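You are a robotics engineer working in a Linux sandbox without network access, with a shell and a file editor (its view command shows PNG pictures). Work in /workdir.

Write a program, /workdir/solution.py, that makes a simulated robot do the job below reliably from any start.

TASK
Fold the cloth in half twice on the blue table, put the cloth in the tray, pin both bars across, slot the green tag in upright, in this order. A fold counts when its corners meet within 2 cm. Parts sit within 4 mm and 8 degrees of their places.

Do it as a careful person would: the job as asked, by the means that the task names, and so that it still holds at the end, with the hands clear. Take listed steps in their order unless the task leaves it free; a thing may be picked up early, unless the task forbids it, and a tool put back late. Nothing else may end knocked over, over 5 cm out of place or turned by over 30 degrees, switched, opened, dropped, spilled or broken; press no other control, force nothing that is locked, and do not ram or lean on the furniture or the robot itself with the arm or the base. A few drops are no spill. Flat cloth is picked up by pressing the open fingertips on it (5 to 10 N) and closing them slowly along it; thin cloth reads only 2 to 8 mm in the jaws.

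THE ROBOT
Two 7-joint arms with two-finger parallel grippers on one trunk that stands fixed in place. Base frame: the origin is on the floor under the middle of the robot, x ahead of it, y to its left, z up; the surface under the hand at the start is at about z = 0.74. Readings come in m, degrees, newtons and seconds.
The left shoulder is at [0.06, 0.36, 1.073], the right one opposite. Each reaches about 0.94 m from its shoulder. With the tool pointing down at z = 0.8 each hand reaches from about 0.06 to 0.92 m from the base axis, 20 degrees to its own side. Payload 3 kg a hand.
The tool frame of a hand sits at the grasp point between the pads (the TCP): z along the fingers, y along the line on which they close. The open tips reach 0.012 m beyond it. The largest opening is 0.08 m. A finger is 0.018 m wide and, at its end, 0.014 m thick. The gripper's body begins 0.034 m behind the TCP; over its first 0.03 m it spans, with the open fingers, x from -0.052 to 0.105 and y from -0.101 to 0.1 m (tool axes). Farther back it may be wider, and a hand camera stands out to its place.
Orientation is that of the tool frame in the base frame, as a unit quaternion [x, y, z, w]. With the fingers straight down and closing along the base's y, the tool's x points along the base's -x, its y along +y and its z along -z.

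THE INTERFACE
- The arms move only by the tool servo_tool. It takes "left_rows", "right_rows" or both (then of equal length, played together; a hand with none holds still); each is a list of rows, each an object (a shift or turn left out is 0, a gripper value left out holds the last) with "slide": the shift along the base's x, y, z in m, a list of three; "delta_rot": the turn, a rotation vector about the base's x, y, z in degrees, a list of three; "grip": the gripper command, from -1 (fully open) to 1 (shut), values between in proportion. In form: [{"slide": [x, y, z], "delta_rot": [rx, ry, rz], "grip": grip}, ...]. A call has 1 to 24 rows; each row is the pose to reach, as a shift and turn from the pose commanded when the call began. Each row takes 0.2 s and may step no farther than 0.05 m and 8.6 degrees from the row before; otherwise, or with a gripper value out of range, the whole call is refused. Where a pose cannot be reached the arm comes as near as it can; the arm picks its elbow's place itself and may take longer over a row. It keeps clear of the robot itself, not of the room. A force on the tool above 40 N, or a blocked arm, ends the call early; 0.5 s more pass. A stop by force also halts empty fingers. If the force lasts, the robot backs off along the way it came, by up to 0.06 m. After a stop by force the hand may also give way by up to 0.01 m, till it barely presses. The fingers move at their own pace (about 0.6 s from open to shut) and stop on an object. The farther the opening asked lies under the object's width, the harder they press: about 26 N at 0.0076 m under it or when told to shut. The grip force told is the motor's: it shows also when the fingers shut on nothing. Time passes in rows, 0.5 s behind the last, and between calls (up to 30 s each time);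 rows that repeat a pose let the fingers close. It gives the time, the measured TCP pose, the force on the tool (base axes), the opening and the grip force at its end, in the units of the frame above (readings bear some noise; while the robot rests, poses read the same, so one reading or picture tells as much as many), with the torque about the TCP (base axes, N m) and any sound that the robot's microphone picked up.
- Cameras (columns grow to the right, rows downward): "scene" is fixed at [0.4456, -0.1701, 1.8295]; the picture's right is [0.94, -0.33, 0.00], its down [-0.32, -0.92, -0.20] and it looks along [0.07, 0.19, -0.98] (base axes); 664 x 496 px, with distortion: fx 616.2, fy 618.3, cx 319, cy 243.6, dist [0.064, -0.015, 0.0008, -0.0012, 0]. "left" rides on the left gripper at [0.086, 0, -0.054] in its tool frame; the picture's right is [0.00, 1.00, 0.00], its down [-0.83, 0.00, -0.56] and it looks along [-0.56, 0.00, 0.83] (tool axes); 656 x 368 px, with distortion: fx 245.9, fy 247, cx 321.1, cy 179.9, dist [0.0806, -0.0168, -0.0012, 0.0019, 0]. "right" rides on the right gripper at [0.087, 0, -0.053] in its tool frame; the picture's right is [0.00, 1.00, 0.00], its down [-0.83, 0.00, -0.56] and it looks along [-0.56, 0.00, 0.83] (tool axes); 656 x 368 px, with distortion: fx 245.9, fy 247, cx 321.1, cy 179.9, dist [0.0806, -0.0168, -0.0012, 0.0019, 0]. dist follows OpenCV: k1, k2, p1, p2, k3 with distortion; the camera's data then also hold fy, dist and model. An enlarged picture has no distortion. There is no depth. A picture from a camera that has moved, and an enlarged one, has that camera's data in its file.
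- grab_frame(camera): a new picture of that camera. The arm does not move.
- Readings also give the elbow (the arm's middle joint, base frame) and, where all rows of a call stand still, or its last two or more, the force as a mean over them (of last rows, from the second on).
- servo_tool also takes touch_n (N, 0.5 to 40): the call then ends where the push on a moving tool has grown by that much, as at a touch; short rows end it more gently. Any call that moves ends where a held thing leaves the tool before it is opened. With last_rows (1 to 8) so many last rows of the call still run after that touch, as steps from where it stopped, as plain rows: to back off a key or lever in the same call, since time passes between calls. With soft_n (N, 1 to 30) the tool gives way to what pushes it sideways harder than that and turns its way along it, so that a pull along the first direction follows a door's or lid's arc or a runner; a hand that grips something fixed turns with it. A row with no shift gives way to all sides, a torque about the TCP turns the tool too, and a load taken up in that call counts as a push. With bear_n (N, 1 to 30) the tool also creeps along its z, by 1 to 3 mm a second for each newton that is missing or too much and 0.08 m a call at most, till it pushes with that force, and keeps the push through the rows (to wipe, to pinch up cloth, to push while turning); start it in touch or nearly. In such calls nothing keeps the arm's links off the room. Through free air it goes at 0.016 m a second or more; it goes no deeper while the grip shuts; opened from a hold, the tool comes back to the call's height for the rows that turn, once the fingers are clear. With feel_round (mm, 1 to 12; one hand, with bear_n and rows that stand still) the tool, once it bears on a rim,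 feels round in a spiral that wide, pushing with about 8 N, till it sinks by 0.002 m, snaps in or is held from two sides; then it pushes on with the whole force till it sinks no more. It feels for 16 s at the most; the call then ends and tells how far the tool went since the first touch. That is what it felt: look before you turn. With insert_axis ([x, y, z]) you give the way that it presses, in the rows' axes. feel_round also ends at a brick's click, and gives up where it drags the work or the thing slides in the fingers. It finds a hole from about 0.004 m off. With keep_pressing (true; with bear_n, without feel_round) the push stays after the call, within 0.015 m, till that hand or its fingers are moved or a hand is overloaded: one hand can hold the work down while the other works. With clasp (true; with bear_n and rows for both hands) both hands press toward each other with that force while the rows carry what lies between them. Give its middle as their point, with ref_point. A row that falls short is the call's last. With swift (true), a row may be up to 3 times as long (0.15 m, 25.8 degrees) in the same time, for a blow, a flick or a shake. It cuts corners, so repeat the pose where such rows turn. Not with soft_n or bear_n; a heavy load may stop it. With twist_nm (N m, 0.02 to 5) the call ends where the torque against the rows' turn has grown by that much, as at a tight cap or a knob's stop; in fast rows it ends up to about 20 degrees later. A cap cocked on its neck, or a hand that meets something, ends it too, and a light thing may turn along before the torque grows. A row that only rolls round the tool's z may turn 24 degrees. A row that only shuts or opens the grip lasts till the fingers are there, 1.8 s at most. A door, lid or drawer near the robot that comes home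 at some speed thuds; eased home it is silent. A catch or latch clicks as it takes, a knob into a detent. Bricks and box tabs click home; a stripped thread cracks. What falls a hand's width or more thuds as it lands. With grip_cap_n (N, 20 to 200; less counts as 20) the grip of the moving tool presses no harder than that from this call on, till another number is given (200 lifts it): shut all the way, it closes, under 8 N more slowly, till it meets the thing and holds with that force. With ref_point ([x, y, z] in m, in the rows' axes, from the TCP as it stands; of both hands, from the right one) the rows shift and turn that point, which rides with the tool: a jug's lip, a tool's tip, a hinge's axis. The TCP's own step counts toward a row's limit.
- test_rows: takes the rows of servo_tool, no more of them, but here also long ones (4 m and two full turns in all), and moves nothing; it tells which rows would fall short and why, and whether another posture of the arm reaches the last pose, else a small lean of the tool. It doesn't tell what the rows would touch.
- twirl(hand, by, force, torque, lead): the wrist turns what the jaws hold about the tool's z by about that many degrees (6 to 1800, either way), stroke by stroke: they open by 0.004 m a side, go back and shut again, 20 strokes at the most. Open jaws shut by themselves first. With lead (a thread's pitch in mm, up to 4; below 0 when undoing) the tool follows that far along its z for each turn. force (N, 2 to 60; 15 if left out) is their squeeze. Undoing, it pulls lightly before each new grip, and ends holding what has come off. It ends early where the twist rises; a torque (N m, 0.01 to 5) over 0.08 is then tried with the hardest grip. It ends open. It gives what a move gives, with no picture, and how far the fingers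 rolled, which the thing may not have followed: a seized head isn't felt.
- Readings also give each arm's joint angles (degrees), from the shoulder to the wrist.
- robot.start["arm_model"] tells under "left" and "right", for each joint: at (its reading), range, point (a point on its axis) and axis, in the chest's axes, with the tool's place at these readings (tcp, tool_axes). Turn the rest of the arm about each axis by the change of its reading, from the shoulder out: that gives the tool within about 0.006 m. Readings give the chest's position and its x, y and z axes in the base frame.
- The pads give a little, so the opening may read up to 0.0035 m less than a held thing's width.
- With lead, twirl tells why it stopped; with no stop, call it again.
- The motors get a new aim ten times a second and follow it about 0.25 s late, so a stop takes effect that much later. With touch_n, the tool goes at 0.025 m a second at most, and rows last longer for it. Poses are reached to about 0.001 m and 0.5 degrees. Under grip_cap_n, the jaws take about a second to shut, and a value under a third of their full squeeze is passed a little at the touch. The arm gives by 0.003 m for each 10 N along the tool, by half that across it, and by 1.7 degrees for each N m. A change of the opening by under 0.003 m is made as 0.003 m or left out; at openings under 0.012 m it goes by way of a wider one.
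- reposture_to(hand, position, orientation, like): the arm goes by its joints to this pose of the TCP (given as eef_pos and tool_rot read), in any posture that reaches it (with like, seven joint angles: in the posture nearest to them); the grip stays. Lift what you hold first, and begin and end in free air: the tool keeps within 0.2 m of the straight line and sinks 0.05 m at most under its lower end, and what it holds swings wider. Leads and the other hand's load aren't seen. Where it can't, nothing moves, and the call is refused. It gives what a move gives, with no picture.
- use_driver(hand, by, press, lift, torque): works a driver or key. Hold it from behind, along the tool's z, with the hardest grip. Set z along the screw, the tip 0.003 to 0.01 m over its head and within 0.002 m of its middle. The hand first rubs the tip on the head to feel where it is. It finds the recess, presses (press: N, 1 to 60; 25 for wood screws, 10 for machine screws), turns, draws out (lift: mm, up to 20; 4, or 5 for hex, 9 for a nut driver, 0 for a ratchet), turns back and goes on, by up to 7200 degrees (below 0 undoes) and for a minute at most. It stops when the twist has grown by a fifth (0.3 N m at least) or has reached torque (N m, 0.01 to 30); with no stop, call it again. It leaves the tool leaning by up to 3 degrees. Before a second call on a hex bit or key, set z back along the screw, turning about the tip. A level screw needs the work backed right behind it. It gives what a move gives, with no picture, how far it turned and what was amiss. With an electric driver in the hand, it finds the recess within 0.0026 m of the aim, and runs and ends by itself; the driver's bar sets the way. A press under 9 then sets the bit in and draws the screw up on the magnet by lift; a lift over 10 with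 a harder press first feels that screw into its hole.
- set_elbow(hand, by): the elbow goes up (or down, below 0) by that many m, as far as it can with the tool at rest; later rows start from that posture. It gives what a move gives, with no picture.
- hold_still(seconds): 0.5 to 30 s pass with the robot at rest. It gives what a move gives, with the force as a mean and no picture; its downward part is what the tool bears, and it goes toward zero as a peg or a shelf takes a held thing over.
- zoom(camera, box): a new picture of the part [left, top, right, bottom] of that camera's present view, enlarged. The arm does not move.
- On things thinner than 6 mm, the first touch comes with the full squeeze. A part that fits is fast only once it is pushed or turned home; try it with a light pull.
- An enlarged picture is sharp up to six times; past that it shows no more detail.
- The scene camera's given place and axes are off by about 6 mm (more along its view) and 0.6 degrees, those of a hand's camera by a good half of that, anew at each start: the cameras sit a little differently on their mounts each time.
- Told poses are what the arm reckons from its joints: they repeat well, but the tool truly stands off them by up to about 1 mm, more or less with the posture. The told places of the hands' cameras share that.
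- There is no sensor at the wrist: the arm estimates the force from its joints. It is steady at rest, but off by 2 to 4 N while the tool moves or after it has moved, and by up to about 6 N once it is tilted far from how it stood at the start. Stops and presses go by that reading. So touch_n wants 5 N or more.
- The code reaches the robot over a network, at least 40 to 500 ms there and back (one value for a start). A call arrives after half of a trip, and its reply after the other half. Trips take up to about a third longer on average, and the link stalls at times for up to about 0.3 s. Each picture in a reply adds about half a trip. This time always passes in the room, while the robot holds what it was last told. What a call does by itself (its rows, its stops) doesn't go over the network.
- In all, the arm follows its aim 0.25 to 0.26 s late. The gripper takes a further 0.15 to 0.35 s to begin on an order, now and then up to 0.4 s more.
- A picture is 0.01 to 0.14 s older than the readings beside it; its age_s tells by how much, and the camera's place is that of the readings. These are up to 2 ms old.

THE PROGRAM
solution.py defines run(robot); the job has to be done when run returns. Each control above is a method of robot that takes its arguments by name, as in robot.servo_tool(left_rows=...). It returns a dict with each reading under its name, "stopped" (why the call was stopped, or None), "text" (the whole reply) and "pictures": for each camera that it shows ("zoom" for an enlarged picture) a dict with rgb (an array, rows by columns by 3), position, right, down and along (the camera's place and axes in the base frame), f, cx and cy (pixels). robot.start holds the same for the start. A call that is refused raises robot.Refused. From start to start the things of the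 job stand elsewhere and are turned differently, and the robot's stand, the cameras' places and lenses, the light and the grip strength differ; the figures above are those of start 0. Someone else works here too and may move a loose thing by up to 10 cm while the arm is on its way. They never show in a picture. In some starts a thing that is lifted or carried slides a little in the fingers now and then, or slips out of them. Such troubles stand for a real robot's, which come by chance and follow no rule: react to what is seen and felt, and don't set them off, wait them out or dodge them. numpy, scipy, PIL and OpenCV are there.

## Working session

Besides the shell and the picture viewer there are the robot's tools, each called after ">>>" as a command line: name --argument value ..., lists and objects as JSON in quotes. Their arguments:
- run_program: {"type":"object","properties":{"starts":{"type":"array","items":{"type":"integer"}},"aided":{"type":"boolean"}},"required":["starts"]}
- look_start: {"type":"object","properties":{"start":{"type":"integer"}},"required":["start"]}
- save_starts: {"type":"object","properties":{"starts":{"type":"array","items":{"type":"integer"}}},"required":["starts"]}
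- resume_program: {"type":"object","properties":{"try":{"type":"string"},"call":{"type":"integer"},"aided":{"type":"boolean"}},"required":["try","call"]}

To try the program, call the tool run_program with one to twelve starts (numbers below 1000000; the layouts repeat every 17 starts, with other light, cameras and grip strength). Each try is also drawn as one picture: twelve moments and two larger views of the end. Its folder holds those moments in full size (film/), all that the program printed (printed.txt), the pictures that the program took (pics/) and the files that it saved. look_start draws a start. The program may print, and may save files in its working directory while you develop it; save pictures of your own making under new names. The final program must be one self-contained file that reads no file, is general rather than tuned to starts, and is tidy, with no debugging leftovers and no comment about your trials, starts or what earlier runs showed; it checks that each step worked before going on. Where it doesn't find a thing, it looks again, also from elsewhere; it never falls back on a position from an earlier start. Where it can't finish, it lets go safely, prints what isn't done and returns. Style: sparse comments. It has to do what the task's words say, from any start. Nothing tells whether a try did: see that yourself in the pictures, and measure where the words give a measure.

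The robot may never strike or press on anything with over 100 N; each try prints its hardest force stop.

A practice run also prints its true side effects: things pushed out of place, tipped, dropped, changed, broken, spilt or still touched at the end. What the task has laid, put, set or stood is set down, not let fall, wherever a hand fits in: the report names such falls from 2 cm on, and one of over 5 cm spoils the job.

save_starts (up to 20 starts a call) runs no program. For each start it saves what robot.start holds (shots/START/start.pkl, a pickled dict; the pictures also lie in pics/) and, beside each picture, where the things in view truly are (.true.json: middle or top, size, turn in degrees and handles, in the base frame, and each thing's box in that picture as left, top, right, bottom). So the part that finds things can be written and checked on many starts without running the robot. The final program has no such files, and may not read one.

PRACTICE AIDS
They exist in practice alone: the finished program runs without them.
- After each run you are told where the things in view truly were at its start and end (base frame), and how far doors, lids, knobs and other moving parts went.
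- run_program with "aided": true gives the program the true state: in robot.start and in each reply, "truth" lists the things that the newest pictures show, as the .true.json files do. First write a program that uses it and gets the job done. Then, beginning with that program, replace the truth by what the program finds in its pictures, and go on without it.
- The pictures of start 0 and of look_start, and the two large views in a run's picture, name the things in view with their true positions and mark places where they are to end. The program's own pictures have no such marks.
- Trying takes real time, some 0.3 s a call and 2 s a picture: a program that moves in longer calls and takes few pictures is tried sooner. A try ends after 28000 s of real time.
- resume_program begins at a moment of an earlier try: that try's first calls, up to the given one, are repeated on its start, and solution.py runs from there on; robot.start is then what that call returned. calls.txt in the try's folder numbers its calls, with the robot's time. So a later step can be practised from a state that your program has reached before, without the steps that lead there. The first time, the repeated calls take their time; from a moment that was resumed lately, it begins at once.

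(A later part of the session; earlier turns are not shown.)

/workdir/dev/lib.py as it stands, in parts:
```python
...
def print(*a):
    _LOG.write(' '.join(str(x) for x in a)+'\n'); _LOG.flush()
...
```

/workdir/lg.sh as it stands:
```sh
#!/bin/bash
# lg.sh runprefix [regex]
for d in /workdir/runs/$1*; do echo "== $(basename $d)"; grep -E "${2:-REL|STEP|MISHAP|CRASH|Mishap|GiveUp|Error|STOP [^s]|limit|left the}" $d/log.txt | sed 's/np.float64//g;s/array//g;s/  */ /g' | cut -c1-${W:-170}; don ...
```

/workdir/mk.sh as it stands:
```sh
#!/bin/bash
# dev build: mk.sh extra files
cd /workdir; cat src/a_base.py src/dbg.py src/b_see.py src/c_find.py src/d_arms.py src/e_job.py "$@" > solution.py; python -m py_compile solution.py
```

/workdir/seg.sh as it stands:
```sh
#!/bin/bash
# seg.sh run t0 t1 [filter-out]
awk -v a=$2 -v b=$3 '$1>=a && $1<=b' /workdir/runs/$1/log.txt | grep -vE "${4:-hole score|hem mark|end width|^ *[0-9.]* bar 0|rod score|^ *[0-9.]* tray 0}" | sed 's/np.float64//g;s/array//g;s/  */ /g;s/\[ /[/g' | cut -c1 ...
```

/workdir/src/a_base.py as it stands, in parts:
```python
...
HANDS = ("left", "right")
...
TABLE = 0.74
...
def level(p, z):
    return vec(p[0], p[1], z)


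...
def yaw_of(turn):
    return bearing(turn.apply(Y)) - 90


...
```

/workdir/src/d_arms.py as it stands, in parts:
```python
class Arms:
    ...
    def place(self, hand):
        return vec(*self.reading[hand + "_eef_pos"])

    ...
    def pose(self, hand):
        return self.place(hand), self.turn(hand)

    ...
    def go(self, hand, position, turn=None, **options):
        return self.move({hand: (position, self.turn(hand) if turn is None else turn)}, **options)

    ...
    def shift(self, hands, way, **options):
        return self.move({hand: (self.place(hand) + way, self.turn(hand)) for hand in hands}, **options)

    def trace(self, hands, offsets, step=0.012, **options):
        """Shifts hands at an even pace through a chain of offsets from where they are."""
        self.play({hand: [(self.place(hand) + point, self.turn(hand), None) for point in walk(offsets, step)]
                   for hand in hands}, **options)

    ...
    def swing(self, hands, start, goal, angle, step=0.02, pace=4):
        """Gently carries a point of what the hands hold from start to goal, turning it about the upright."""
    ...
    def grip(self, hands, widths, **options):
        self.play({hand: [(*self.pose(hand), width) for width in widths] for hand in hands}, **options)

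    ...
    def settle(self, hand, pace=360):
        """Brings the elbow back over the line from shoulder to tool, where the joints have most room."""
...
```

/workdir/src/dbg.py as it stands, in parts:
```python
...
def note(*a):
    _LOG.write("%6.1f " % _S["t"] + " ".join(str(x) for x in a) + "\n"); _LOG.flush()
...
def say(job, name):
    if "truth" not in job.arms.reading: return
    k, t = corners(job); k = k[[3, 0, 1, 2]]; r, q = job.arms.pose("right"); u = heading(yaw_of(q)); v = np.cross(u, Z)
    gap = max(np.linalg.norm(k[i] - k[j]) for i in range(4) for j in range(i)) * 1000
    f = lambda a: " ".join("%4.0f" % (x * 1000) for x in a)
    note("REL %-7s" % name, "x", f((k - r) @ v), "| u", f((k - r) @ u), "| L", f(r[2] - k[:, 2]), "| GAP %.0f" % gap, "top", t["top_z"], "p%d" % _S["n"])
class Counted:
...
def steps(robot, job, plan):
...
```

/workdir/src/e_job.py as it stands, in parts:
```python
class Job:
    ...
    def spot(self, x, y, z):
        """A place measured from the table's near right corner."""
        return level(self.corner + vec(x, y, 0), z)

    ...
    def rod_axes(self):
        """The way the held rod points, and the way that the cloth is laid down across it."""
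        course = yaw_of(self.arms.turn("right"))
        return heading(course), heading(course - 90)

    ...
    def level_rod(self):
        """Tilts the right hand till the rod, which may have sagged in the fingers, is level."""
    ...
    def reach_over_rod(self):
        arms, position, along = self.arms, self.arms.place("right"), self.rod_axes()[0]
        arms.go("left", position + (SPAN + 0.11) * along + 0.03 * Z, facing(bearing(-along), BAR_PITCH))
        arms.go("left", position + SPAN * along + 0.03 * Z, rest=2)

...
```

```bash
cd /workdir; for s in 92 111 112; do W=110 ./lg.sh 101_start$s "REL (draped|C|strip|hover|hem|trailed|backmiss|dragged|laid|free|raised|lifted|estimate|sag)|MISHAP|STOP [^s]" | head -38; done
```

```text
== 101_start92
 71.5 REL draped L [-2. 5. -1.] R [-4. 2. -2.] from rod None top 0.756
 112.9 REL strip miss [130.3 11.2] yaw 0.7
 132.8 REL draped L [ 1. 7. -2.] R [-1. 2. -2.] from rod [111. -29. -14.] top 0.771
 146.2 REL strip miss [ 1.4 -4.9] yaw -1.0
 183.0 REL sag -1.0
 193.8 REL C x -24 -24 17 36 | u 193 197 195 205 | L 123 136 191 190 | GAP 91 top 1.008 p21
 200.2 REL hover x -23 -23 -6 8 | u 193 196 190 204 | L 123 136 175 175 | GAP 62 top 0.929 p22
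 200.2 REL hem [[6.0, 204.0], [-7.0, 192.0]]
 203.7 REL trailed x -52 -61 -51 -36 | u 194 197 190 203 | L 112 117 115 117 | GAP 26 top 0.871 p22
 203.7 REL backmiss True [16. -0.]
 205.4 REL trailed x -52 -61 -71 -56 | u 199 203 190 204 | L 110 116 116 117 | GAP 22 top 0.871 p23
 205.4 REL backmiss True [3. 7.]
 206.8 REL dragged x -55 -64 -75 -61 | u 194 197 181 196 | L 110 115 114 117 | GAP 24 top 0.871 p24
 209.8 REL laid x -84 -96 -107 -93 | u 196 199 182 197 | L 48 50 50 53 | GAP 27 top 0.808 p24
 215.3 REL free x -94 -105 -116 -102 | u 193 197 180 195 | L 17 19 19 22 | GAP 26 top 0.795 p25
 215.3 REL estimate 24.5
 219.6 REL raised x -35 -39 -59 -45 | u 192 198 179 194 | L 97 103 100 103 | GAP 28 top 0.853 p25
 223.3 REL sag -0.5
 236.8 REL C x -36 -41 -59 -45 | u 190 197 179 194 | L 95 102 100 103 | GAP 26 top 0.856 p26
 240.6 REL lifted x -26 -28 9 16 | u 192 202 196 202 | L 97 106 220 222 | GAP 132 top 1.027 p26
 247.2 REL hover x -27 -29 -44 -28 | u 191 202 184 198 | L 98 105 172 175 | GAP 77 top 0.927 p27
 247.2 REL hem [[-30.0, 202.0], [-45.0, 183.0]]
 251.4 REL trailed x -32 -35 -51 -36 | u 191 201 184 198 | L 96 104 113 116 | GAP 26 top 0.869 p27
 251.4 REL backmiss True [3. 8.]
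 252.9 REL trailed x -29 -30 -56 -42 | u 190 200 176 189 | L 96 106 113 116 | GAP 36 top 0.869 p28
 252.9 REL backmiss True [2. 8.]
 254.3 REL dragged x -29 -30 -58 -44 | u 190 200 169 182 | L 96 106 113 116 | GAP 42 top 0.869 p29
 257.5 REL laid x -67 -65 -101 -87 | u 196 207 170 184 | L 49 51 50 53 | GAP 52 top 0.808 p29
 263.0 REL free x -75 -74 -109 -95 | u 193 206 169 183 | L 21 22 19 22 | GAP 51 top 0.772 p30
 263.0 REL estimate 55.0
 268.1 REL raised x -33 -26 -54 -40 | u 197 209 168 182 | L 66 77 101 104 | GAP 55 top 0.852 p30
 272.9 REL sag 0.0
 291.7 REL C x -26 -20 -54 -40 | u 197 211 169 183 | L 66 77 100 103 | GAP 59 top 0.856 p31
 295.5 REL lifted x -27 -21 -1 8 | u 198 212 198 200 | L 66 77 250 253 | GAP 190 top 1.027 p31
 302.1 REL hover x -23 -20 -55 -36 | u 198 211 186 201 | L 67 77 171 174 | GAP 109 top 0.927 p32
 302.1 REL hem [[-38.0, 207.0], [-56.0, 186.0]]
 306.4 REL trailed x -28 -22 -52 -33 | u 197 211 187 201 | L 66 77 114 116 | GAP 55 top 0.868 p32
== 101_start111
 69.8 REL draped L [-1. 5. -1.] R [-5. 3. -2.] from rod None top 0.756
 88.7 MISHAP lay_out_rod the bar was missed
 132.0 REL strip miss [128.3 7.8] yaw 0.0
 152.9 REL draped L [ 1. 7. -2.] R [-1. 3. -2.] from rod [111. -22. -14.] top 0.771
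 165.7 REL strip miss [2.3 2.1] yaw 0.5
 202.7 REL sag 22.0
 204.8 REL sag 1.5
 216.7 REL C x -17 -13 10 16 | u 195 204 200 201 | L 128 140 195 197 | GAP 77 top 1.003 p24
 223.1 REL hover x -11 -10 -11 -5 | u 195 205 199 203 | L 128 139 176 176 | GAP 49 top 0.924 p25
 223.1 REL hem [[-7.0, 201.0], [-13.0, 197.0]]
 227.0 REL trailed x -55 -55 -43 -38 | u 195 206 199 203 | L 113 115 114 115 | GAP 19 top 0.865 p25
 227.0 REL backmiss True [13. -5.]
 228.8 REL trailed x -57 -64 -60 -55 | u 202 211 204 208 | L 109 114 114 114 | GAP 12 top 0.862 p26
 228.8 REL backmiss True [ 6. -4.]
 230.3 REL dragged x -52 -60 -65 -60 | u 204 214 207 212 | L 109 113 113 114 | GAP 14 top 0.862 p27
 233.4 REL laid x -85 -94 -95 -90 | u 206 216 208 212 | L 48 50 52 53 | GAP 14 top 0.803 p27
 238.7 REL free x -92 -100 -102 -97 | u 206 216 208 212 | L 18 20 22 23 | GAP 13 top 0.792 p28
 238.7 REL estimate 14.4
 248.0 REL raised x -38 -46 -48 -43 | u 205 215 208 211 | L 96 98 100 101 | GAP 13 top 0.846 p29
 252.1 REL sag 2.5
 266.2 REL C x -39 -47 -49 -44 | u 206 216 208 212 | L 96 98 100 101 | GAP 13 top 0.848 p30
 270.0 REL lifted x -24 -21 -1 9 | u 192 205 198 207 | L 144 157 181 183 | GAP 53 top 1.021 p30
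 281.9 REL hover x -16 -12 9 18 | u 192 205 198 207 | L 146 158 176 176 | GAP 48 top 0.926 p32
 281.9 REL hem [[15.0, 204.0], [6.0, 196.0]]
 285.6 REL trailed x -74 -81 -49 -37 | u 196 207 197 207 | L 112 114 114 114 | GAP 44 top 0.865 p32
 285.6 REL backmiss False [15. 0.]
 287.4 REL trailed x -79 -87 -68 -56 | u 199 209 197 207 | L 113 115 115 115 | GAP 31 top 0.865 p33
 287.4 REL backmiss True [24. -6.]
 289.5 REL dragged x -74 -81 -86 -78 | u 207 219 204 213 | L 109 111 113 114 | GAP 16 top 0.864 p34
 292.3 REL laid x -77 -85 -87 -79 | u 207 219 203 212 | L 64 66 68 69 | GAP 16 top 0.815 p34
 296.6 REL free x -77 -85 -87 -79 | u 208 220 204 213 | L 64 67 68 69 | GAP 16 top 0.813 p35
 296.6 REL estimate 17.6
 302.5 REL free x -76 -84 -86 -78 | u 398 410 394 403 | L 63 66 67 68 | GAP 16 top 0.801 p36
 302.5 REL estimate 17.3
 398.8 MISHAP <lambda> stopped in row 3 (right hand): the held thing left the tool; the commanded pose is now 
== 101_start112
 75.0 REL draped L [ 0. 5. -2.] R [-4. 3. -2.] from rod None top 0.756
 120.8 REL strip miss [124.8 8.9] yaw 0.2
 142.4 REL draped L [ 2. 8. -2.] R [-1. 4. -1.] from rod [111. -20. -14.] top 0.771
 155.8 REL strip miss [2.8 4. ] yaw 0.6
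 197.6 REL sag 15.5
 200.2 REL sag 1.0
 212.6 REL C x -26 -13 8 21 | u 205 204 190 206 | L 130 140 196 198 | GAP 83 top 1.002 p22
 219.4 REL hover x -24 -13 -14 -12 | u 205 203 185 202 | L 130 140 175 176 | GAP 50 top 0.927 p23
 219.4 REL hem [[-13.0, 201.0], [-15.0, 185.0]]
 223.8 REL trailed x -55 -59 -49 -50 | u 207 204 181 200 | L 113 114 113 114 | GAP 27 top 0.864 p23
 223.8 REL backmiss True [ 16. -11.]
 226.3 REL trailed x -54 -61 -62 -62 | u 211 210 191 210 | L 111 112 113 114 | GAP 22 top 0.863 p24
 226.3 REL backmiss True [-2. -4.]
 228.0 REL dragged x -50 -57 -60 -58 | u 212 211 193 212 | L 111 112 113 114 | GAP 22 top 0.864 p25
 231.4 REL laid x -79 -88 -91 -89 | u 213 212 194 213 | L 49 51 51 53 | GAP 23 top 0.805 p25
 237.5 REL free x -87 -96 -98 -97 | u 213 212 194 213 | L 19 21 21 23 | GAP 22 top 0.791 p26
 237.5 REL estimate 19.4
 248.1 REL raised x -35 -42 -44 -43 | u 214 212 194 213 | L 97 99 100 101 | GAP 22 top 0.852 p27
 252.4 REL sag -5.0
 256.1 REL sag -0.5
 266.9 REL C x -34 -41 -43 -42 | u 214 212 194 213 | L 97 98 99 100 | GAP 22 top 0.853 p29
 271.1 REL lifted x -25 -14 0 20 | u 207 206 184 206 | L 113 122 208 212 | GAP 109 top 1.026 p29
 284.2 REL hover x -28 -18 -33 -21 | u 206 204 175 206 | L 113 123 175 176 | GAP 69 top 0.931 p31
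 284.2 REL hem [[-24.0, 211.0], [-11.0, 181.0]]
 288.7 REL trailed x -32 -34 -60 -48 | u 209 206 173 206 | L 109 112 111 114 | GAP 46 top 0.87 p31
 288.7 REL backmiss True [27. 8.]
 291.5 REL trailed x -39 -44 -91 -80 | u 208 203 164 197 | L 107 113 111 114 | GAP 69 top 0.87 p32
 291.5 REL backmiss True [15. 23.]
 293.7 REL dragged x -42 -47 -106 -94 | u 206 201 152 185 | L 108 114 111 114 | GAP 84 top 0.871 p33
 297.0 REL laid x -47 -49 -111 -99 | u 203 201 152 185 | L 48 49 46 49 | GAP 82 top 0.806 p33
 301.9 REL free x -47 -49 -111 -99 | u 203 201 152 185 | L 48 49 46 49 | GAP 82 top 0.808 p34
 301.9 REL estimate 32.2
 306.2 REL raised x -4 -5 -66 -54 | u 204 202 153 186 | L 101 102 99 102 | GAP 80 top 0.85 p34
 311.0 REL sag 6.0
 313.7 REL sag -0.5
 324.0 REL C x -4 -5 -66 -54 | u 205 202 153 186 | L 101 102 99 102 | GAP 81 top 0.858 p36
 327.8 REL lifted x -25 -19 5 6 | u 208 205 174 194 | L 110 121 206 211 | GAP 107 top 1.026 p36
```

```bash
cd /workdir; cat > t_pairs.py <<'E'
import sys,glob,re,numpy as np
for pre in sys.argv[1:]:
  for d in sorted(glob.glob('runs/%s*'%pre)):
    out=[];dr=None;miss=None;sag=None;last=None
    try: L=open(d+'/log.txt').read().split('\n')
    except: continue
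    for l in L:
        if 'REL draped' in l: dr=re.findall(r'[LR] \[([^\]]*)\]',l); dr=' '.join('%s,%s'%tuple(x.replace('.','').split()[:2]) for x in dr)
        if 'strip miss' in l: miss=l.split('[')[1].split(']')[0].split()[1]
        if 'REL sag' in l and sag is None: sag=l.split()[-1]
        m=re.search(r'REL (\w+) +x(.*)\| u(.*)\| L(.*)\| GAP (\d+)',l)
        if m:
            x,u,h=[np.array(g.split(),int) for g in m.groups()[1:4]]
            if m[1] in ('C','lifted') and max(h)>160: 
                s='%d/%d b(%d,%d) f(%d,%d)'%(h[2],h[1],h[1]-h[0],u[1]-u[0],h[2]-h[3],u[2]-u[3])
                if not out: s='[%s m%s s%s] '%(dr,miss,sag)+s
                if last=='C': out.pop()
                out.append('| '+s); last='C'
            if m[1]=='free' and last=='C':
                out.append('> b(%d,%d) f(%d,%d) o(%d,%d) G%s'%(x[0]-x[1],u[1]-u[0],x[3]-x[2],u[2]-u[3],(x[0]+x[1]-x[2]-x[3])/2,(u[0]+u[1]-u[2]-u[3])/2,m[5])); last='f'
    if out: print(d[5:9]+d[14:],' '.join(out[:4]))
E
python3 t_pairs.py 096 097 100 101
```

```text
096_51 | [4,9 -3,8 m2.2 s1.0] 178/152 b(13,1) f(-2,-14) > b(8,1) f(2,-13) o(-4,9) G17 | 179/154 b(20,-10) f(-15,3) > b(13,-5) f(6,-8) o(-10,5) G20
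096_52 | [4,12 -2,10 m-3.8 s0.5] 193/136 b(18,-1) f(-8,-8) > b(9,0) f(7,-12) o(-5,6) G14
096_53 | [3,10 -3,9 m1.9 s0.0] 178/151 b(16,-4) f(-4,-12)
096_54 | [3,13 2,12 m-1.9 s17.5] 178/152 b(16,-4) f(-7,-11) > b(12,-2) f(3,-14) o(-2,9) G18 | 180/153 b(18,-5) f(-9,-5) > b(5,-3) f(4,-9) o(1,6) G14
096_55 | [3,9 -4,8 m0.6 s-0.5] 176/152 b(16,0) f(-4,-13) > b(11,0) f(2,-14) o(-2,13) G21
096_57 | [4,10 -3,8 m-0.6 s1.0] 178/151 b(17,-4) f(-4,-13) > b(11,-2) f(2,-14) o(9,17) G30 | 178/152 b(21,-10) f(-16,3) > b(17,-6) f(-2,-2) o(-1,6) G18
096_58 | [4,9 -3,8 m2.2 s1.5] 178/153 b(16,-1) f(-4,-14) > b(-18,-1) f(3,-14) o(-10,6) G23 | 164/166 b(16,-8) f(-11,-6) > b(2,-1) f(0,-8) o(-7,11) G18
096_59 | [3,10 -2,9 m-3.6 s1.0] 178/151 b(19,-3) f(-4,-11) > b(10,0) f(2,-11) o(0,4) G12 | 178/152 b(18,-4) f(-8,-9) > b(2,0) f(4,-10) o(7,6) G15
096_60 | [2,10 -3,9 m-0.7 s-0.5] 178/153 b(19,-8) f(-5,-9) > b(-29,3) f(5,-14) o(-7,-7) G34 | 179/153 b(19,-11) f(-13,2) > b(-13,-4) f(-2,-1) o(-23,0) G31
096_61 | [4,9 -3,8 m-2.6 s1.0] 178/152 b(21,-8) f(-5,-10) > b(4,0) f(3,-12) o(8,6) G17 | 178/152 b(19,-12) f(-13,0) > b(2,-6) f(2,-8) o(-6,0) G11
096_65 | [7,8 -3,8 m-1.2 s-1.0] 177/150 b(19,-5) f(-5,-10) > b(12,-3) f(3,-11) o(9,9) G24 | 178/151 b(20,-9) f(-15,4) > b(16,-5) f(-6,1) o(-7,4) G18
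096_66 | [4,9 -3,9 m0.6 s-0.5] 177/150 b(19,-5) f(-5,-10) > b(-3,5) f(5,-14) o(4,1) G15 | 177/150 b(18,-6) f(-11,-1) > b(10,-2) f(-2,-3) o(1,7) G12
097_70 | [3,10 -2,10 m1.6 s6.5] 195/139 b(17,-10) f(-10,-8) > b(14,-9) f(3,-11) o(-4,6) G17 | 208/123 b(18,-11) f(-14,0) > b(16,-11) f(-4,-2) o(6,5) G19
097_72 | [4,9 -4,8 m0.2 s0.5] 193/137 b(21,-6) f(-5,-11) > b(16,-3) f(5,-15) o(12,13) G32 | 206/118 b(14,-1) f(-6,-10) > b(15,-1) f(10,-12) o(28,10) G44
097_76 | [3,11 -2,10 m0.9 s0.0] 193/136 b(19,-5) f(-7,-9)
097_79 | [4,10 -4,9 m0.9 s-2.0] 193/134 b(18,-6) f(-6,-12) > b(14,0) f(6,-18) o(24,13) G41 | 192/136 b(19,-8) f(-14,2) > b(16,-7) f(5,-6) o(26,7) G40
097_82 | [1,10 -2,9 m3.9 s10.0] 194/138 b(17,-7) f(-7,-11) > b(15,-6) f(5,-19) o(8,12) G31 | 195/139 b(20,-9) f(-14,-1) > b(18,-9) f(5,-7) o(2,9) G22
100_85 | [2,7 1,1 m2.1 s17.0] 192/138 b(11,13) f(-2,0) > b(6,10) f(6,-4) o(-5,-5) G14 | 194/140 b(18,3) f(-5,10) > b(16,4) f(6,0) o(-7,5) G20
100_87 | [0,7 -2,4 m-3.2 s-0.5] 208/122 b(17,4) f(-3,-3) > b(15,3) f(4,-3) o(14,3) G24 | 253/76 b(25,3) f(-1,21) > b(9,7) f(78,9) o(27,-1) G79
100_88 | [0,8 -2,3 m-0.6 s0.0] 193/138 b(13,2) f(0,-12) > b(11,3) f(10,-16) o(-4,1) G19 | 192/136 b(17,-2) f(-10,-4) > b(15,-1) f(-1,-6) o(-7,2) G16
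100_89 | [25,14 0,-3 m4.5 s0.0] 194/137 b(6,18) f(1,0) > b(-2,20) f(4,-2) o(-13,-1) G20 | 192/137 b(6,16) f(-1,6) > b(1,17) f(3,-2) o(-15,-11) G26
100_93 | [2,8 -2,7 m2.9 s18.0] 194/139 b(9,0) f(-2,-18) > b(4,-1) f(-1,-20) o(-2,7) G20 | 209/123 b(11,-1) f(-2,-16) > b(7,-1) f(3,-22) o(8,7) G23
100_94 | [-1,7 0,1 m-4. s0.0] 209/122 b(12,4) f(0,-11) > b(9,5) f(17,-13) o(5,3) G21 | 223/108 b(18,1) f(-7,4) > b(17,0) f(-2,0) o(18,-12) G31
100_95 | [2,7 -2,5 m-2.5 s-3.0] 191/134 b(11,2) f(-1,-13) > b(7,2) f(3,-14) o(0,2) G14 | 207/120 b(9,2) f(-2,-14) > b(3,2) f(2,-15) o(8,5) G17
101_111 | [1,7 -1,3 m2.1 s22.0] 195/140 b(12,9) f(-2,-1) > b(8,10) f(5,-4) o(3,1) G13 | 181/157 b(13,13) f(-2,-9) > b(8,12) f(8,-9) o(2,5) G16
101_112 | [2,8 -1,4 m4. s15.5] 196/140 b(10,-1) f(-2,-16) > b(9,-1) f(1,-19) o(6,9) G22 | 208/122 b(9,-1) f(-4,-22) > b(2,-2) f(12,-33) o(57,33) G82
101_113 | [1,6 -2,3 m-2.2 s-1.0] 191/134 b(10,1) f(-2,-12) > b(7,1) f(3,-14) o(12,2) G19 | 206/120 b(6,4) f(-1,-18) > b(0,2) f(8,-21) o(21,19) G40
101_114 | [1,9 -1,3 m-0.3 s9.5] 195/139 b(14,0) f(-2,-9) > b(11,4) f(7,-8) o(4,5) G15 | 211/125 b(4,10) f(6,-18) > b(0,9) f(5,-20) o(16,14) G35
101_115 | [1,7 -2,4 m3. s-2.0] 190/136 b(9,4) f(0,-14) > b(5,5) f(3,-18) o(2,4) G18 | 189/135 b(14,-1) f(-3,-13) > b(14,1) f(0,-16) o(17,1) G26
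101_92 | [1,7 -1,2 m-4.9 s-1.0] 191/136 b(13,4) f(1,-10) > b(11,4) f(14,-15) o(9,7) G26 | 220/106 b(9,10) f(-2,-6) > b(-1,13) f(14,-14) o(27,23) G51
```

```bash
cd /workdir; grep -H "STEP fold_cross" runs/101*/log.txt; cat > dev/x1.py <<'E'


def run(robot):
    robot = Counted(robot); job = Job(robot); arms = job.arms
    def test():
        position, turn = arms.pose("right")
        arms.swing(["right"], position, job.spot(0.09, 0.13, position[2]), 90 - yaw_of(turn), pace=5)
        arms.settle("right", 12)
        say(job, "turned")
        job.level_rod(); say(job, "level")
        along, ahead = job.rod_axes(); top = arms.place("right")
        for depth in (0.03, 0.045, 0.045):
            touch = (TABLE + 0.195 - arms.place("right")[2]) * Z
            arms.trace(["right"], [touch + 0.009 * Z - 0.02 * ahead, touch + 0.02 * ahead - 0.58 * depth * Z, touch + 0.06 * ahead - depth * Z, touch + 0.13 * ahead - depth * Z])
            say(job, "trail")
            arms.go("right", level(arms.place("right"), top[2]), step=0.012, rest=2)
            arms.swing(["right"], arms.place("right"), top, 0); say(job, "up")
    try:
        steps(robot, job, [("fold_crosswise", test)])
    except Exception:
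        import traceback; note("CRASH", traceback.format_exc()[-500:].replace("\n", " | "))
E
./mk.sh dev/x1.py
```

```text
runs/101_start111/log.txt: 187.9 STEP fold_crosswise call 98
runs/101_start112/log.txt: 179.9 STEP fold_crosswise call 87
runs/101_start113/log.txt: 172.4 STEP fold_crosswise call 87
runs/101_start114/log.txt: 230.1 STEP fold_crosswise call 118
runs/101_start115/log.txt: 178.9 STEP fold_crosswise call 88
runs/101_start92/log.txt: 168.4 STEP fold_crosswise call 89
```

>>> resume_program --try "101_start112" --call 87 --aided true

```text
start 112: the program ran to its end; ended at 233 s after 19 calls; force stops 0; side effects: ks bar is still touched; picture: runs/102_start112/film.png
truly, at the start (base frame, m): cloth middle [0.568, -0.076, 0.741], its own corners [[0.424, 0.103, 0.741], [0.443, -0.256, 0.742], [0.703, -0.251, 0.741], [0.684, 0.108, 0.741]], 100% lying open; blue table top [0.699, 0.365, 0.74], turned -90.0 degrees; tray top [0.595, 0.265, 0.744], turned -90.0 degrees; keeper bar middle [0.739, -0.153, 0.748], turned -88.0 degrees; keeper bar middle [0.849, -0.006, 0.748], turned -92.0 degrees; green tag middle [0.755, 0.08, 0.78], turned -90.0 degrees; tray middle [0.589, 0.265, 0.767], turned -90.0 degrees; binding roll middle [0.51, 0.465, 0.756], turned 90.0 degrees; swatch pad middle [0.65, 0.465, 0.752], turned -180.0 degrees; red tag middle [0.815, 0.08, 0.78], turned -90.0 degrees; leaflet middle [0.893, 0.375, 0.873], turned -90.0 degrees; brown mailer right inner wall middle [0.57, 0.563, 0.741], turned to 0.0 degrees (shut 90.0, open 0.0); brown mailer right wall top middle [0.57, 0.595, 0.741], turned to 0.0 degrees (shut 90.0, open 0.0)
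truly, at the end (base frame, m): cloth middle [0.494, -0.024, 0.914], its own corners [[0.477, 0.038, 0.857], [0.506, 0.021, 0.799], [0.511, 0.036, 0.797], [0.469, 0.039, 0.866]], 10% lying open; blue table top [0.699, 0.365, 0.74], turned -90.0 degrees; tray top [0.595, 0.265, 0.744], turned -90.0 degrees; keeper bar middle [0.491, -0.084, 0.986], turned -90.0 degrees; keeper bar middle [0.849, -0.006, 0.748], turned -92.0 degrees; green tag middle [0.755, 0.08, 0.78], turned -90.0 degrees; tray middle [0.589, 0.265, 0.767], turned -90.0 degrees; red tag middle [0.815, 0.08, 0.78], turned -90.0 degrees; binding roll middle [0.51, 0.465, 0.756], turned 90.0 degrees
truly, parts that move: brown mailer right inner wall turns from 90 (shut) to 0 (open) degrees: 0 at the start, 0 to 0 on the way, 0 at the end; brown mailer right wall top turns from 90 (shut) to 0 (open) degrees: 0 at the start, 0 to 0 on the way, 0 at the end; brown mailer right outer wall turns from 90 (shut) to 0 (open) degrees: 0 at the start, 0 to 0 on the way, 0 at the end; brown mailer right back ear turns from 90 (shut) to 0 (open) degrees: 0 at the start, 0 to 0 on the way, 0 at the end
```

>>> resume_program --try "101_start115" --call 88 --aided true

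```text
start 115: the program ran to its end; ended at 229 s after 16 calls; force stops 0; side effects: ks bar is still touched; picture: runs/103_start115/film.png
truly, at the start (base frame, m): cloth middle [0.51, -0.157, 0.741], its own corners [[0.377, 0.031, 0.741], [0.375, -0.329, 0.742], [0.635, -0.339, 0.741], [0.637, 0.02, 0.741]], 100% lying open; blue table top [0.649, 0.315, 0.74], turned -90.0 degrees; tray top [0.545, 0.215, 0.744], turned -90.0 degrees; keeper bar middle [0.697, -0.198, 0.748], turned -94.0 degrees; keeper bar middle [0.748, -0.159, 0.748], turned -92.0 degrees; green tag middle [0.705, 0.03, 0.78], turned -90.0 degrees; tray middle [0.539, 0.215, 0.767], turned -90.0 degrees; red tag middle [0.765, 0.03, 0.78], turned -90.0 degrees; leaflet middle [0.843, 0.325, 0.873], turned -90.0 degrees; swatch pad middle [0.6, 0.415, 0.752], turned -180.0 degrees
truly, at the end (base frame, m): cloth middle [0.439, -0.08, 0.917], its own corners [[0.412, -0.025, 0.857], [0.45, -0.028, 0.803], [0.456, -0.016, 0.802], [0.406, -0.025, 0.867]], 10% lying open; blue table top [0.649, 0.315, 0.74], turned -90.0 degrees; tray top [0.545, 0.215, 0.744], turned -90.0 degrees; keeper bar middle [0.44, -0.134, 0.987], turned -90.0 degrees; keeper bar middle [0.748, -0.159, 0.748], turned -92.0 degrees; green tag middle [0.705, 0.03, 0.78], turned -90.0 degrees; tray middle [0.539, 0.215, 0.767], turned -90.0 degrees; red tag middle [0.765, 0.03, 0.78], turned -90.0 degrees; binding roll middle [0.46, 0.415, 0.756], turned 90.0 degrees
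truly, parts that move: brown mailer right inner wall turns from 90 (shut) to 0 (open) degrees: 0 at the start, 0 to 0 on the way, 0 at the end; brown mailer right wall top turns from 90 (shut) to 0 (open) degrees: 0 at the start, 0 to 0 on the way, 0 at the end; brown mailer right outer wall turns from 90 (shut) to 0 (open) degrees: 0 at the start, 0 to 0 on the way, 0 at the end; brown mailer right back ear turns from 90 (shut) to 0 (open) degrees: 0 at the start, 0 to 0 on the way, 0 at the end; brown mailer back wall turns from 90 (shut) to 0 (open) degrees: -0 at the start, -0 to -0 on the way, -0 at the end; brown mailer right lid wing turns from 90 (shut) to 0 (open) degrees: 0 at the start, 0 to 0 on the way, 0 at the end
```

```bash
cd /workdir; W=130 ./lg.sh 102 "REL|CRASH"; W=130 ./lg.sh 103 "REL|CRASH"
```

```text
== 102_start112
 190.8 REL turned x -23 -16 12 20 | u 198 195 174 189 | L 145 155 211 214 | GAP 82 top 0.993 p0
 197.6 REL sag 17.5
 200.2 REL sag 0.0
 200.2 REL level x -23 -16 14 19 | u 208 207 189 204 | L 129 139 197 199 | GAP 82 top 1.001 p2
 205.1 REL trail x -24 -16 14 18 | u 209 208 191 206 | L 128 138 196 198 | GAP 82 top 0.912 p2
 211.3 REL up x -23 -15 14 19 | u 209 208 191 206 | L 129 138 196 198 | GAP 81 top 1.001 p2
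 215.9 REL trail x -23 -15 14 19 | u 208 207 189 205 | L 129 138 196 198 | GAP 81 top 0.897 p2
 222.3 REL up x -22 -15 14 20 | u 209 207 190 205 | L 129 138 196 198 | GAP 81 top 1.002 p2
 226.9 REL trail x -22 -15 15 20 | u 208 207 190 205 | L 130 139 197 199 | GAP 81 top 0.896 p2
 233.3 REL up x -23 -15 14 19 | u 208 207 190 205 | L 129 138 196 198 | GAP 81 top 1.002 p2
== 103_start115
 189.3 REL turned x -35 -29 9 16 | u 194 195 191 203 | L 127 138 191 193 | GAP 84 top 1.005 p0
 196.0 REL sag -2.0
 196.0 REL level x -35 -29 8 15 | u 195 195 192 204 | L 127 137 191 192 | GAP 82 top 1.005 p1
 200.7 REL trail x -35 -30 8 14 | u 195 195 192 204 | L 126 137 190 192 | GAP 83 top 0.916 p1
 206.8 REL up x -35 -30 8 15 | u 194 194 192 204 | L 127 137 191 192 | GAP 82 top 1.005 p1
 211.3 REL trail x -35 -29 8 15 | u 195 195 191 203 | L 126 137 190 192 | GAP 83 top 0.901 p1
 217.6 REL up x -35 -30 8 15 | u 195 195 192 203 | L 127 137 191 192 | GAP 82 top 1.006 p1
 222.1 REL trail x -35 -29 8 15 | u 195 195 192 203 | L 126 137 190 192 | GAP 83 top 0.9 p1
 228.4 REL up x -35 -29 9 15 | u 195 195 192 204 | L 127 137 191 192 | GAP 82 top 1.004 p1
```

```bash
cd /workdir; W=150 ./seg.sh 103_start115 195 212
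```

```text
 196.0 mv l [439.3 86.4 1024. ] w60.0 F[-1 0 2] J[25 -15 6 147 44 41 -92] 
 196.0 pic 001_l
 196.0 REL sag -2.0
 196.0 HELD keeper bar [84.9 0.8 -6.7] yaw 0.3 tilt 0 [0.979, 0.996]
 196.0 REL level x -35 -29 8 15 | u 195 195 192 204 | L 127 137 191 192 | GAP 82 top 1.005 p1
 200.7 mv r [569.8 -221. 905.3] w21.6 F[0 -1 0] J[18 11 -4 132 12 36 -85] 
 200.7 REL trail x -35 -30 8 14 | u 195 195 192 204 | L 126 137 190 192 | GAP 83 top 0.916 p1
 203.4 mv r [568.9 -221.2 994.3] w21.6 F[1 0 -2] J[18 1 -4 129 8 48 -82] 
 206.8 mv r [439.8 -219.6 994.6] w21.6 F[0 -1 0] J[20 -20 -1 152 8 46 -77] 
 206.8 REL up x -35 -30 8 15 | u 194 194 192 204 | L 127 137 191 192 | GAP 82 top 1.005 p1
 211.3 mv r [570.1 -220.2 890.4] w21.6 F[0 0 -1] J[18 13 -4 132 13 34 -86] 
 211.3 REL trail x -35 -29 8 15 | u 195 195 191 203 | L 126 137 190 192 | GAP 83 top 0.901 p1
```

View /workdir/runs/103_start115/film.png

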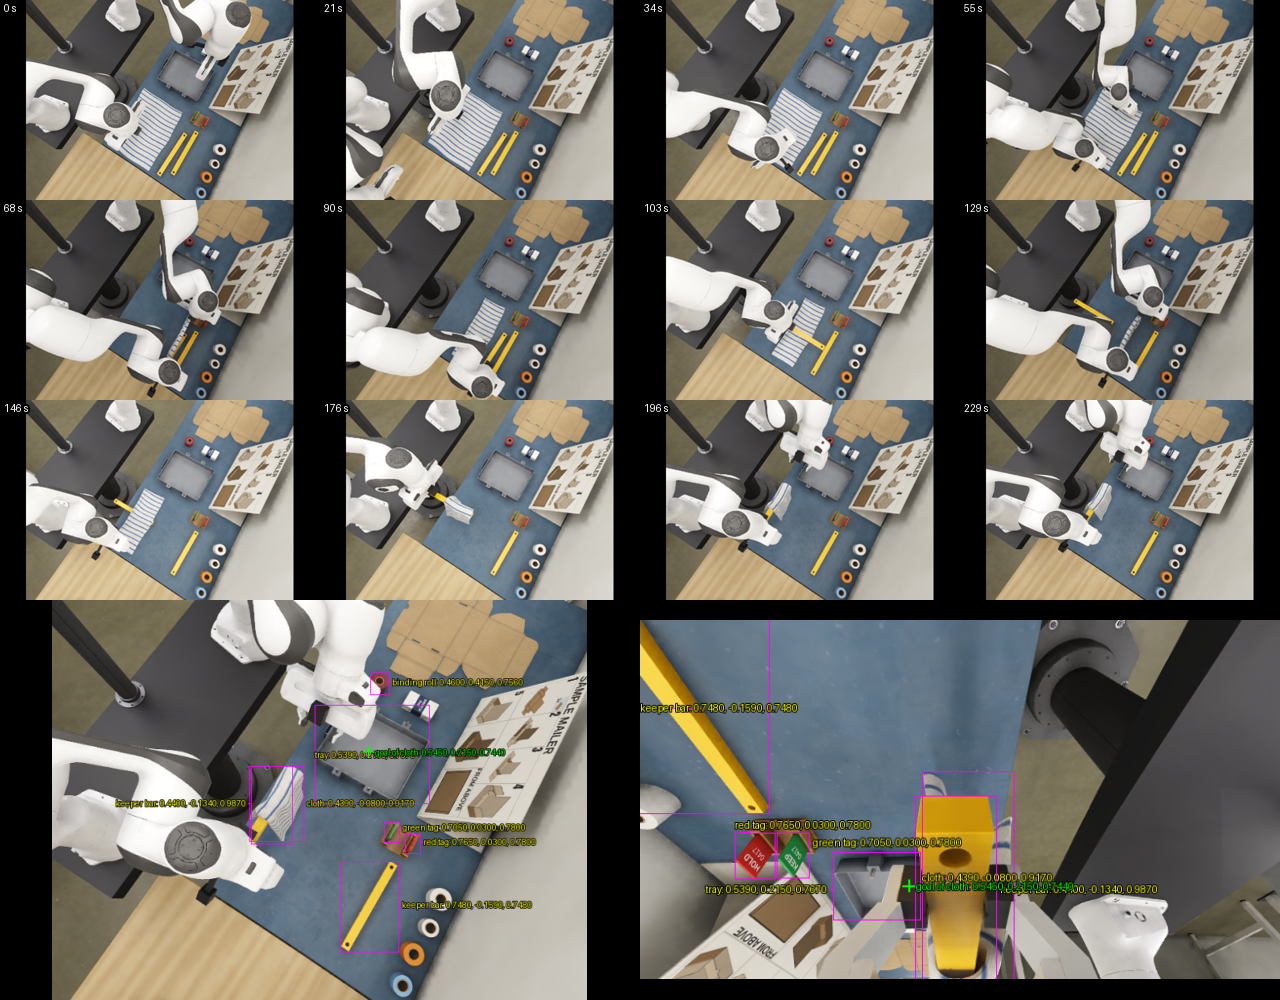

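```bash
cd /workdir; cat > dev/x1.py <<'E'


def run(robot):
    robot = Counted(robot); job = Job(robot); arms = job.arms
    def test():
        position, turn = arms.pose("right")
        arms.swing(["right"], position, job.spot(0.09, 0.13, position[2]), 90 - yaw_of(turn), pace=5)
        arms.settle("right", 12)
        job.level_rod(); say(job, "level")
        job.reach_over_rod()
        arms.shift(["left"], -0.026 * Z, step=0.013)
        arms.grip(["left"], [*np.repeat([0.048, 0.04, 0.035], 2)], grip_cap_n=40); say(job, "loose")
        along, ahead = job.rod_axes(); top = arms.place("right")
        for depth in (0.03, 0.045, 0.045):
            touch = (TABLE + 0.195 - arms.place("right")[2]) * Z
            arms.trace(HANDS, [touch + 0.009 * Z - 0.02 * ahead, touch + 0.02 * ahead - 0.58 * depth * Z, touch + 0.06 * ahead - depth * Z, touch + 0.13 * ahead - depth * Z])
            say(job, "trail")
            arms.shift(HANDS, (top[2] - arms.place("right")[2]) * Z, step=0.012, rest=2)
            arms.swing(HANDS, arms.place("right"), top, 0); say(job, "up")
    try:
        steps(robot, job, [("fold_crosswise", test)])
    except Exception:
        import traceback; note("CRASH", traceback.format_exc()[-500:].replace("\n", " | "))
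E
./mk.sh dev/x1.py
```

```text
(no output)
```

>>> resume_program --try "101_start112" --call 87 --aided true

```text
start 112: the program ran to its end; ended at 238 s after 20 calls; force stops 0; side effects: ks bar is still touched; picture: runs/104_start112/film.png
truly, at the start (base frame, m): cloth middle [0.568, -0.076, 0.741], its own corners [[0.424, 0.103, 0.741], [0.443, -0.256, 0.742], [0.703, -0.251, 0.741], [0.684, 0.108, 0.741]], 100% lying open; blue table top [0.699, 0.365, 0.74], turned -90.0 degrees; tray top [0.595, 0.265, 0.744], turned -90.0 degrees; keeper bar middle [0.739, -0.153, 0.748], turned -88.0 degrees; keeper bar middle [0.849, -0.006, 0.748], turned -92.0 degrees; green tag middle [0.755, 0.08, 0.78], turned -90.0 degrees; tray middle [0.589, 0.265, 0.767], turned -90.0 degrees; binding roll middle [0.51, 0.465, 0.756], turned 90.0 degrees; swatch pad middle [0.65, 0.465, 0.752], turned -180.0 degrees; red tag middle [0.815, 0.08, 0.78], turned -90.0 degrees; leaflet middle [0.893, 0.375, 0.873], turned -90.0 degrees; brown mailer right inner wall middle [0.57, 0.563, 0.741], turned to 0.0 degrees (shut 90.0, open 0.0); brown mailer right wall top middle [0.57, 0.595, 0.741], turned to 0.0 degrees (shut 90.0, open 0.0)
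truly, at the end (base frame, m): cloth middle [0.492, -0.016, 0.904], its own corners [[0.475, 0.042, 0.842], [0.503, 0.02, 0.787], [0.505, 0.036, 0.783], [0.471, 0.043, 0.851]], 11% lying open; blue table top [0.699, 0.365, 0.74], turned -90.0 degrees; tray top [0.595, 0.265, 0.744], turned -90.0 degrees; keeper bar middle [0.49, -0.086, 0.98], turned -90.0 degrees; keeper bar middle [0.849, -0.006, 0.748], turned -92.0 degrees; green tag middle [0.755, 0.08, 0.78], turned -90.0 degrees; tray middle [0.589, 0.265, 0.767], turned -90.0 degrees; red tag middle [0.815, 0.08, 0.78], turned -90.0 degrees
truly, parts that move: brown mailer right inner wall turns from 90 (shut) to 0 (open) degrees: 0 at the start, 0 to 0 on the way, 0 at the end; brown mailer right wall top turns from 90 (shut) to 0 (open) degrees: 0 at the start, 0 to 0 on the way, 0 at the end; brown mailer right front ear turns from 90 (shut) to 0 (open) degrees: -0 at the start, -0 to -0 on the way, -0 at the end; brown mailer right outer wall turns from 90 (shut) to 0 (open) degrees: 0 at the start, 0 to 0 on the way, 0 at the end; brown mailer front wall turns from 90 (shut) to 0 (open) degrees: 0 at the start, 0 to 0 on the way, 0 at the end; brown mailer right back ear turns from 90 (shut) to 0 (open) degrees: 0 at the start, 0 to 0 on the way, 0 at the end
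```

```bash
cd /workdir; W=130 ./lg.sh 104 "REL|CRASH"
```

```text
== 104_start112
 197.7 REL sag 0.0
 197.7 REL level x -33 -29 8 13 | u 194 195 190 201 | L 130 141 194 196 | GAP 81 top 1.003 p1
 205.6 REL loose x -31 -27 10 15 | u 196 197 188 200 | L 129 140 194 196 | GAP 82 top 1.003 p1
 210.0 REL trail x -27 -17 -52 -46 | u 199 200 180 193 | L 128 138 162 164 | GAP 47 top 0.913 p1
 216.1 REL up x -26 -21 13 19 | u 202 202 186 199 | L 128 138 197 198 | GAP 83 top 1.002 p1
 220.7 REL trail x -27 -30 -81 -75 | u 204 202 169 182 | L 140 147 149 149 | GAP 65 top 0.89 p1
 227.2 REL up x -26 -23 5 8 | u 206 205 184 199 | L 142 151 207 210 | GAP 76 top 0.994 p1
 231.8 REL trail x -28 -31 -81 -75 | u 211 209 176 191 | L 141 147 149 149 | GAP 65 top 0.89 p1
 238.2 REL up x -26 -21 12 12 | u 215 213 191 207 | L 142 151 207 211 | GAP 79 top 0.993 p1
```

```bash
cd /workdir; grep -A26 "def take_up_again" src_bak6/e_job.py; for r in 096_start57 096_start59 096_start61 097_start82 097_start72 100_start88 100_start95; do W=110 ./lg.sh $r "REL (free|pushed|turned)" | sed -n '1p;3,5p'; done
```

```text
    def take_up_again(self):
        """Draws the rod into the end of the fold and lifts the cloth; the rod's roll lets one leg hang longer."""
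        arms = self.arms
        if not arms.holds("right"):
            self.locate_rod()
            self.grip_rod()
        arms.home("left")
        position, turn = arms.aim["right"]
        along, ahead = self.rod_axes()
        self.rod = level(position + self.offset * along + 0.04 * ahead, TABLE + BAR_HEIGHT), bearing(along)
        arms.go("right", level(position + 0.056 * ahead, TABLE + 0.025), spin(along, 27) * turn, step=0.006)
        say(self, "pushed")  # dbg
        arms.trace(["right"], [x * ahead + z * Z for x, z in ((0.01, 0.025), (-0.03, 0.085), (-0.09, 0.155), (-0.13, 0.195))])
        arms.go("right", level(arms.aim["right"][0] - 0.02 * ahead, HANG), turn, step=0.015)

    def lay_in_tray(self):
        arms = self.arms
        for _ in range(3):
            middle, yaw = self.tray
            goal = level(middle + spin(Z, yaw).apply(vec(-0.12, 0.065 - EDGE, 0)), HANG + 0.02)
            arms.swing(HANDS, arms.aim["right"][0], goal, yaw + 90 - yaw_of(arms.aim["right"][1]))
            seen = find_tray(arms.view("left"), middle, 0.13)
            note("REL tray now", seen and (seen[0] - middle) * 1000)  # dbg
            if not seen or np.linalg.norm(seen[0] - middle) < 0.01:
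                break
            self.tray = seen
        hem = self.lay(TABLE + 0.004)
== 096_start57
 228.8 REL free x -93 -104 -109 -107 | u 206 204 181 195 | L 19 21 19 22 | GAP 30 top 0.788 p24
 237.0 REL pushed x -137 -146 -147 -147 | u 192 189 167 182 | L 21 23 21 24 | GAP 27 top 0.785 p24
 245.5 REL turned x -24 -26 7 21 | u 210 198 197 194 | L 130 151 179 195 | GAP 81 top 0.975 p24
== 096_start59
 304.2 REL free x -105 -115 -111 -109 | u 197 197 187 198 | L 17 19 21 22 | GAP 12 top 0.783 p30
 314.4 REL pushed x -146 -158 -157 -156 | u 195 196 185 197 | L 19 22 22 24 | GAP 15 top 0.778 p30
 327.0 REL turned x -28 -26 17 17 | u 194 192 190 198 | L 137 152 180 186 | GAP 67 top 0.975 p31
== 096_start61
 201.5 REL free x -98 -102 -110 -107 | u 209 209 197 209 | L 17 19 20 22 | GAP 17 top 0.786 p25
 209.5 REL pushed x -143 -148 -155 -153 | u 199 199 189 202 | L 19 21 21 24 | GAP 16 top 0.778 p25
 221.2 REL turned x -26 -22 16 22 | u 202 190 185 186 | L 132 151 179 191 | GAP 78 top 0.974 p26
== 097_start82
 256.4 REL free x -90 -105 -108 -103 | u 214 208 189 208 | L 17 20 20 22 | GAP 31 top 0.795 p26
 264.1 REL pushed x -87 -103 -107 -100 | u 220 216 197 215 | L 19 22 22 24 | GAP 30 top 0.795 p26
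 271.6 REL turned x -26 -26 17 21 | u 212 201 194 197 | L 118 137 196 208 | GAP 103 top 1.004 p26
== 097_start72
 209.7 REL free x -87 -103 -110 -105 | u 206 203 184 199 | L 17 20 20 22 | GAP 32 top 0.785 p25
 216.3 REL pushed x -107 -122 -130 -126 | u 202 200 184 199 | L 19 21 22 24 | GAP 29 top 0.782 p25
 223.1 REL turned x -33 -33 16 16 | u 198 197 187 199 | L 104 118 207 212 | GAP 119 top 1.005 p25
== 100_start88
 232.9 REL free x -107 -118 -113 -103 | u 197 200 189 205 | L 17 19 21 22 | GAP 19 top 0.785 p25
 242.0 REL pushed x -121 -132 -126 -118 | u 183 185 175 192 | L 19 21 23 24 | GAP 19 top 0.782 p25
 253.3 REL turned x -30 -31 12 16 | u 196 195 188 194 | L 120 135 193 200 | GAP 92 top 1.006 p26
== 100_start95
 238.9 REL free x -104 -111 -109 -106 | u 205 207 197 211 | L 18 20 21 23 | GAP 14 top 0.787 p25
 248.7 REL pushed x -103 -110 -108 -103 | u 202 204 194 208 | L 19 21 22 24 | GAP 15 top 0.786 p25
 260.2 REL turned x -27 -21 12 15 | u 194 196 182 197 | L 111 120 209 210 | GAP 108 top 1.004 p26
```

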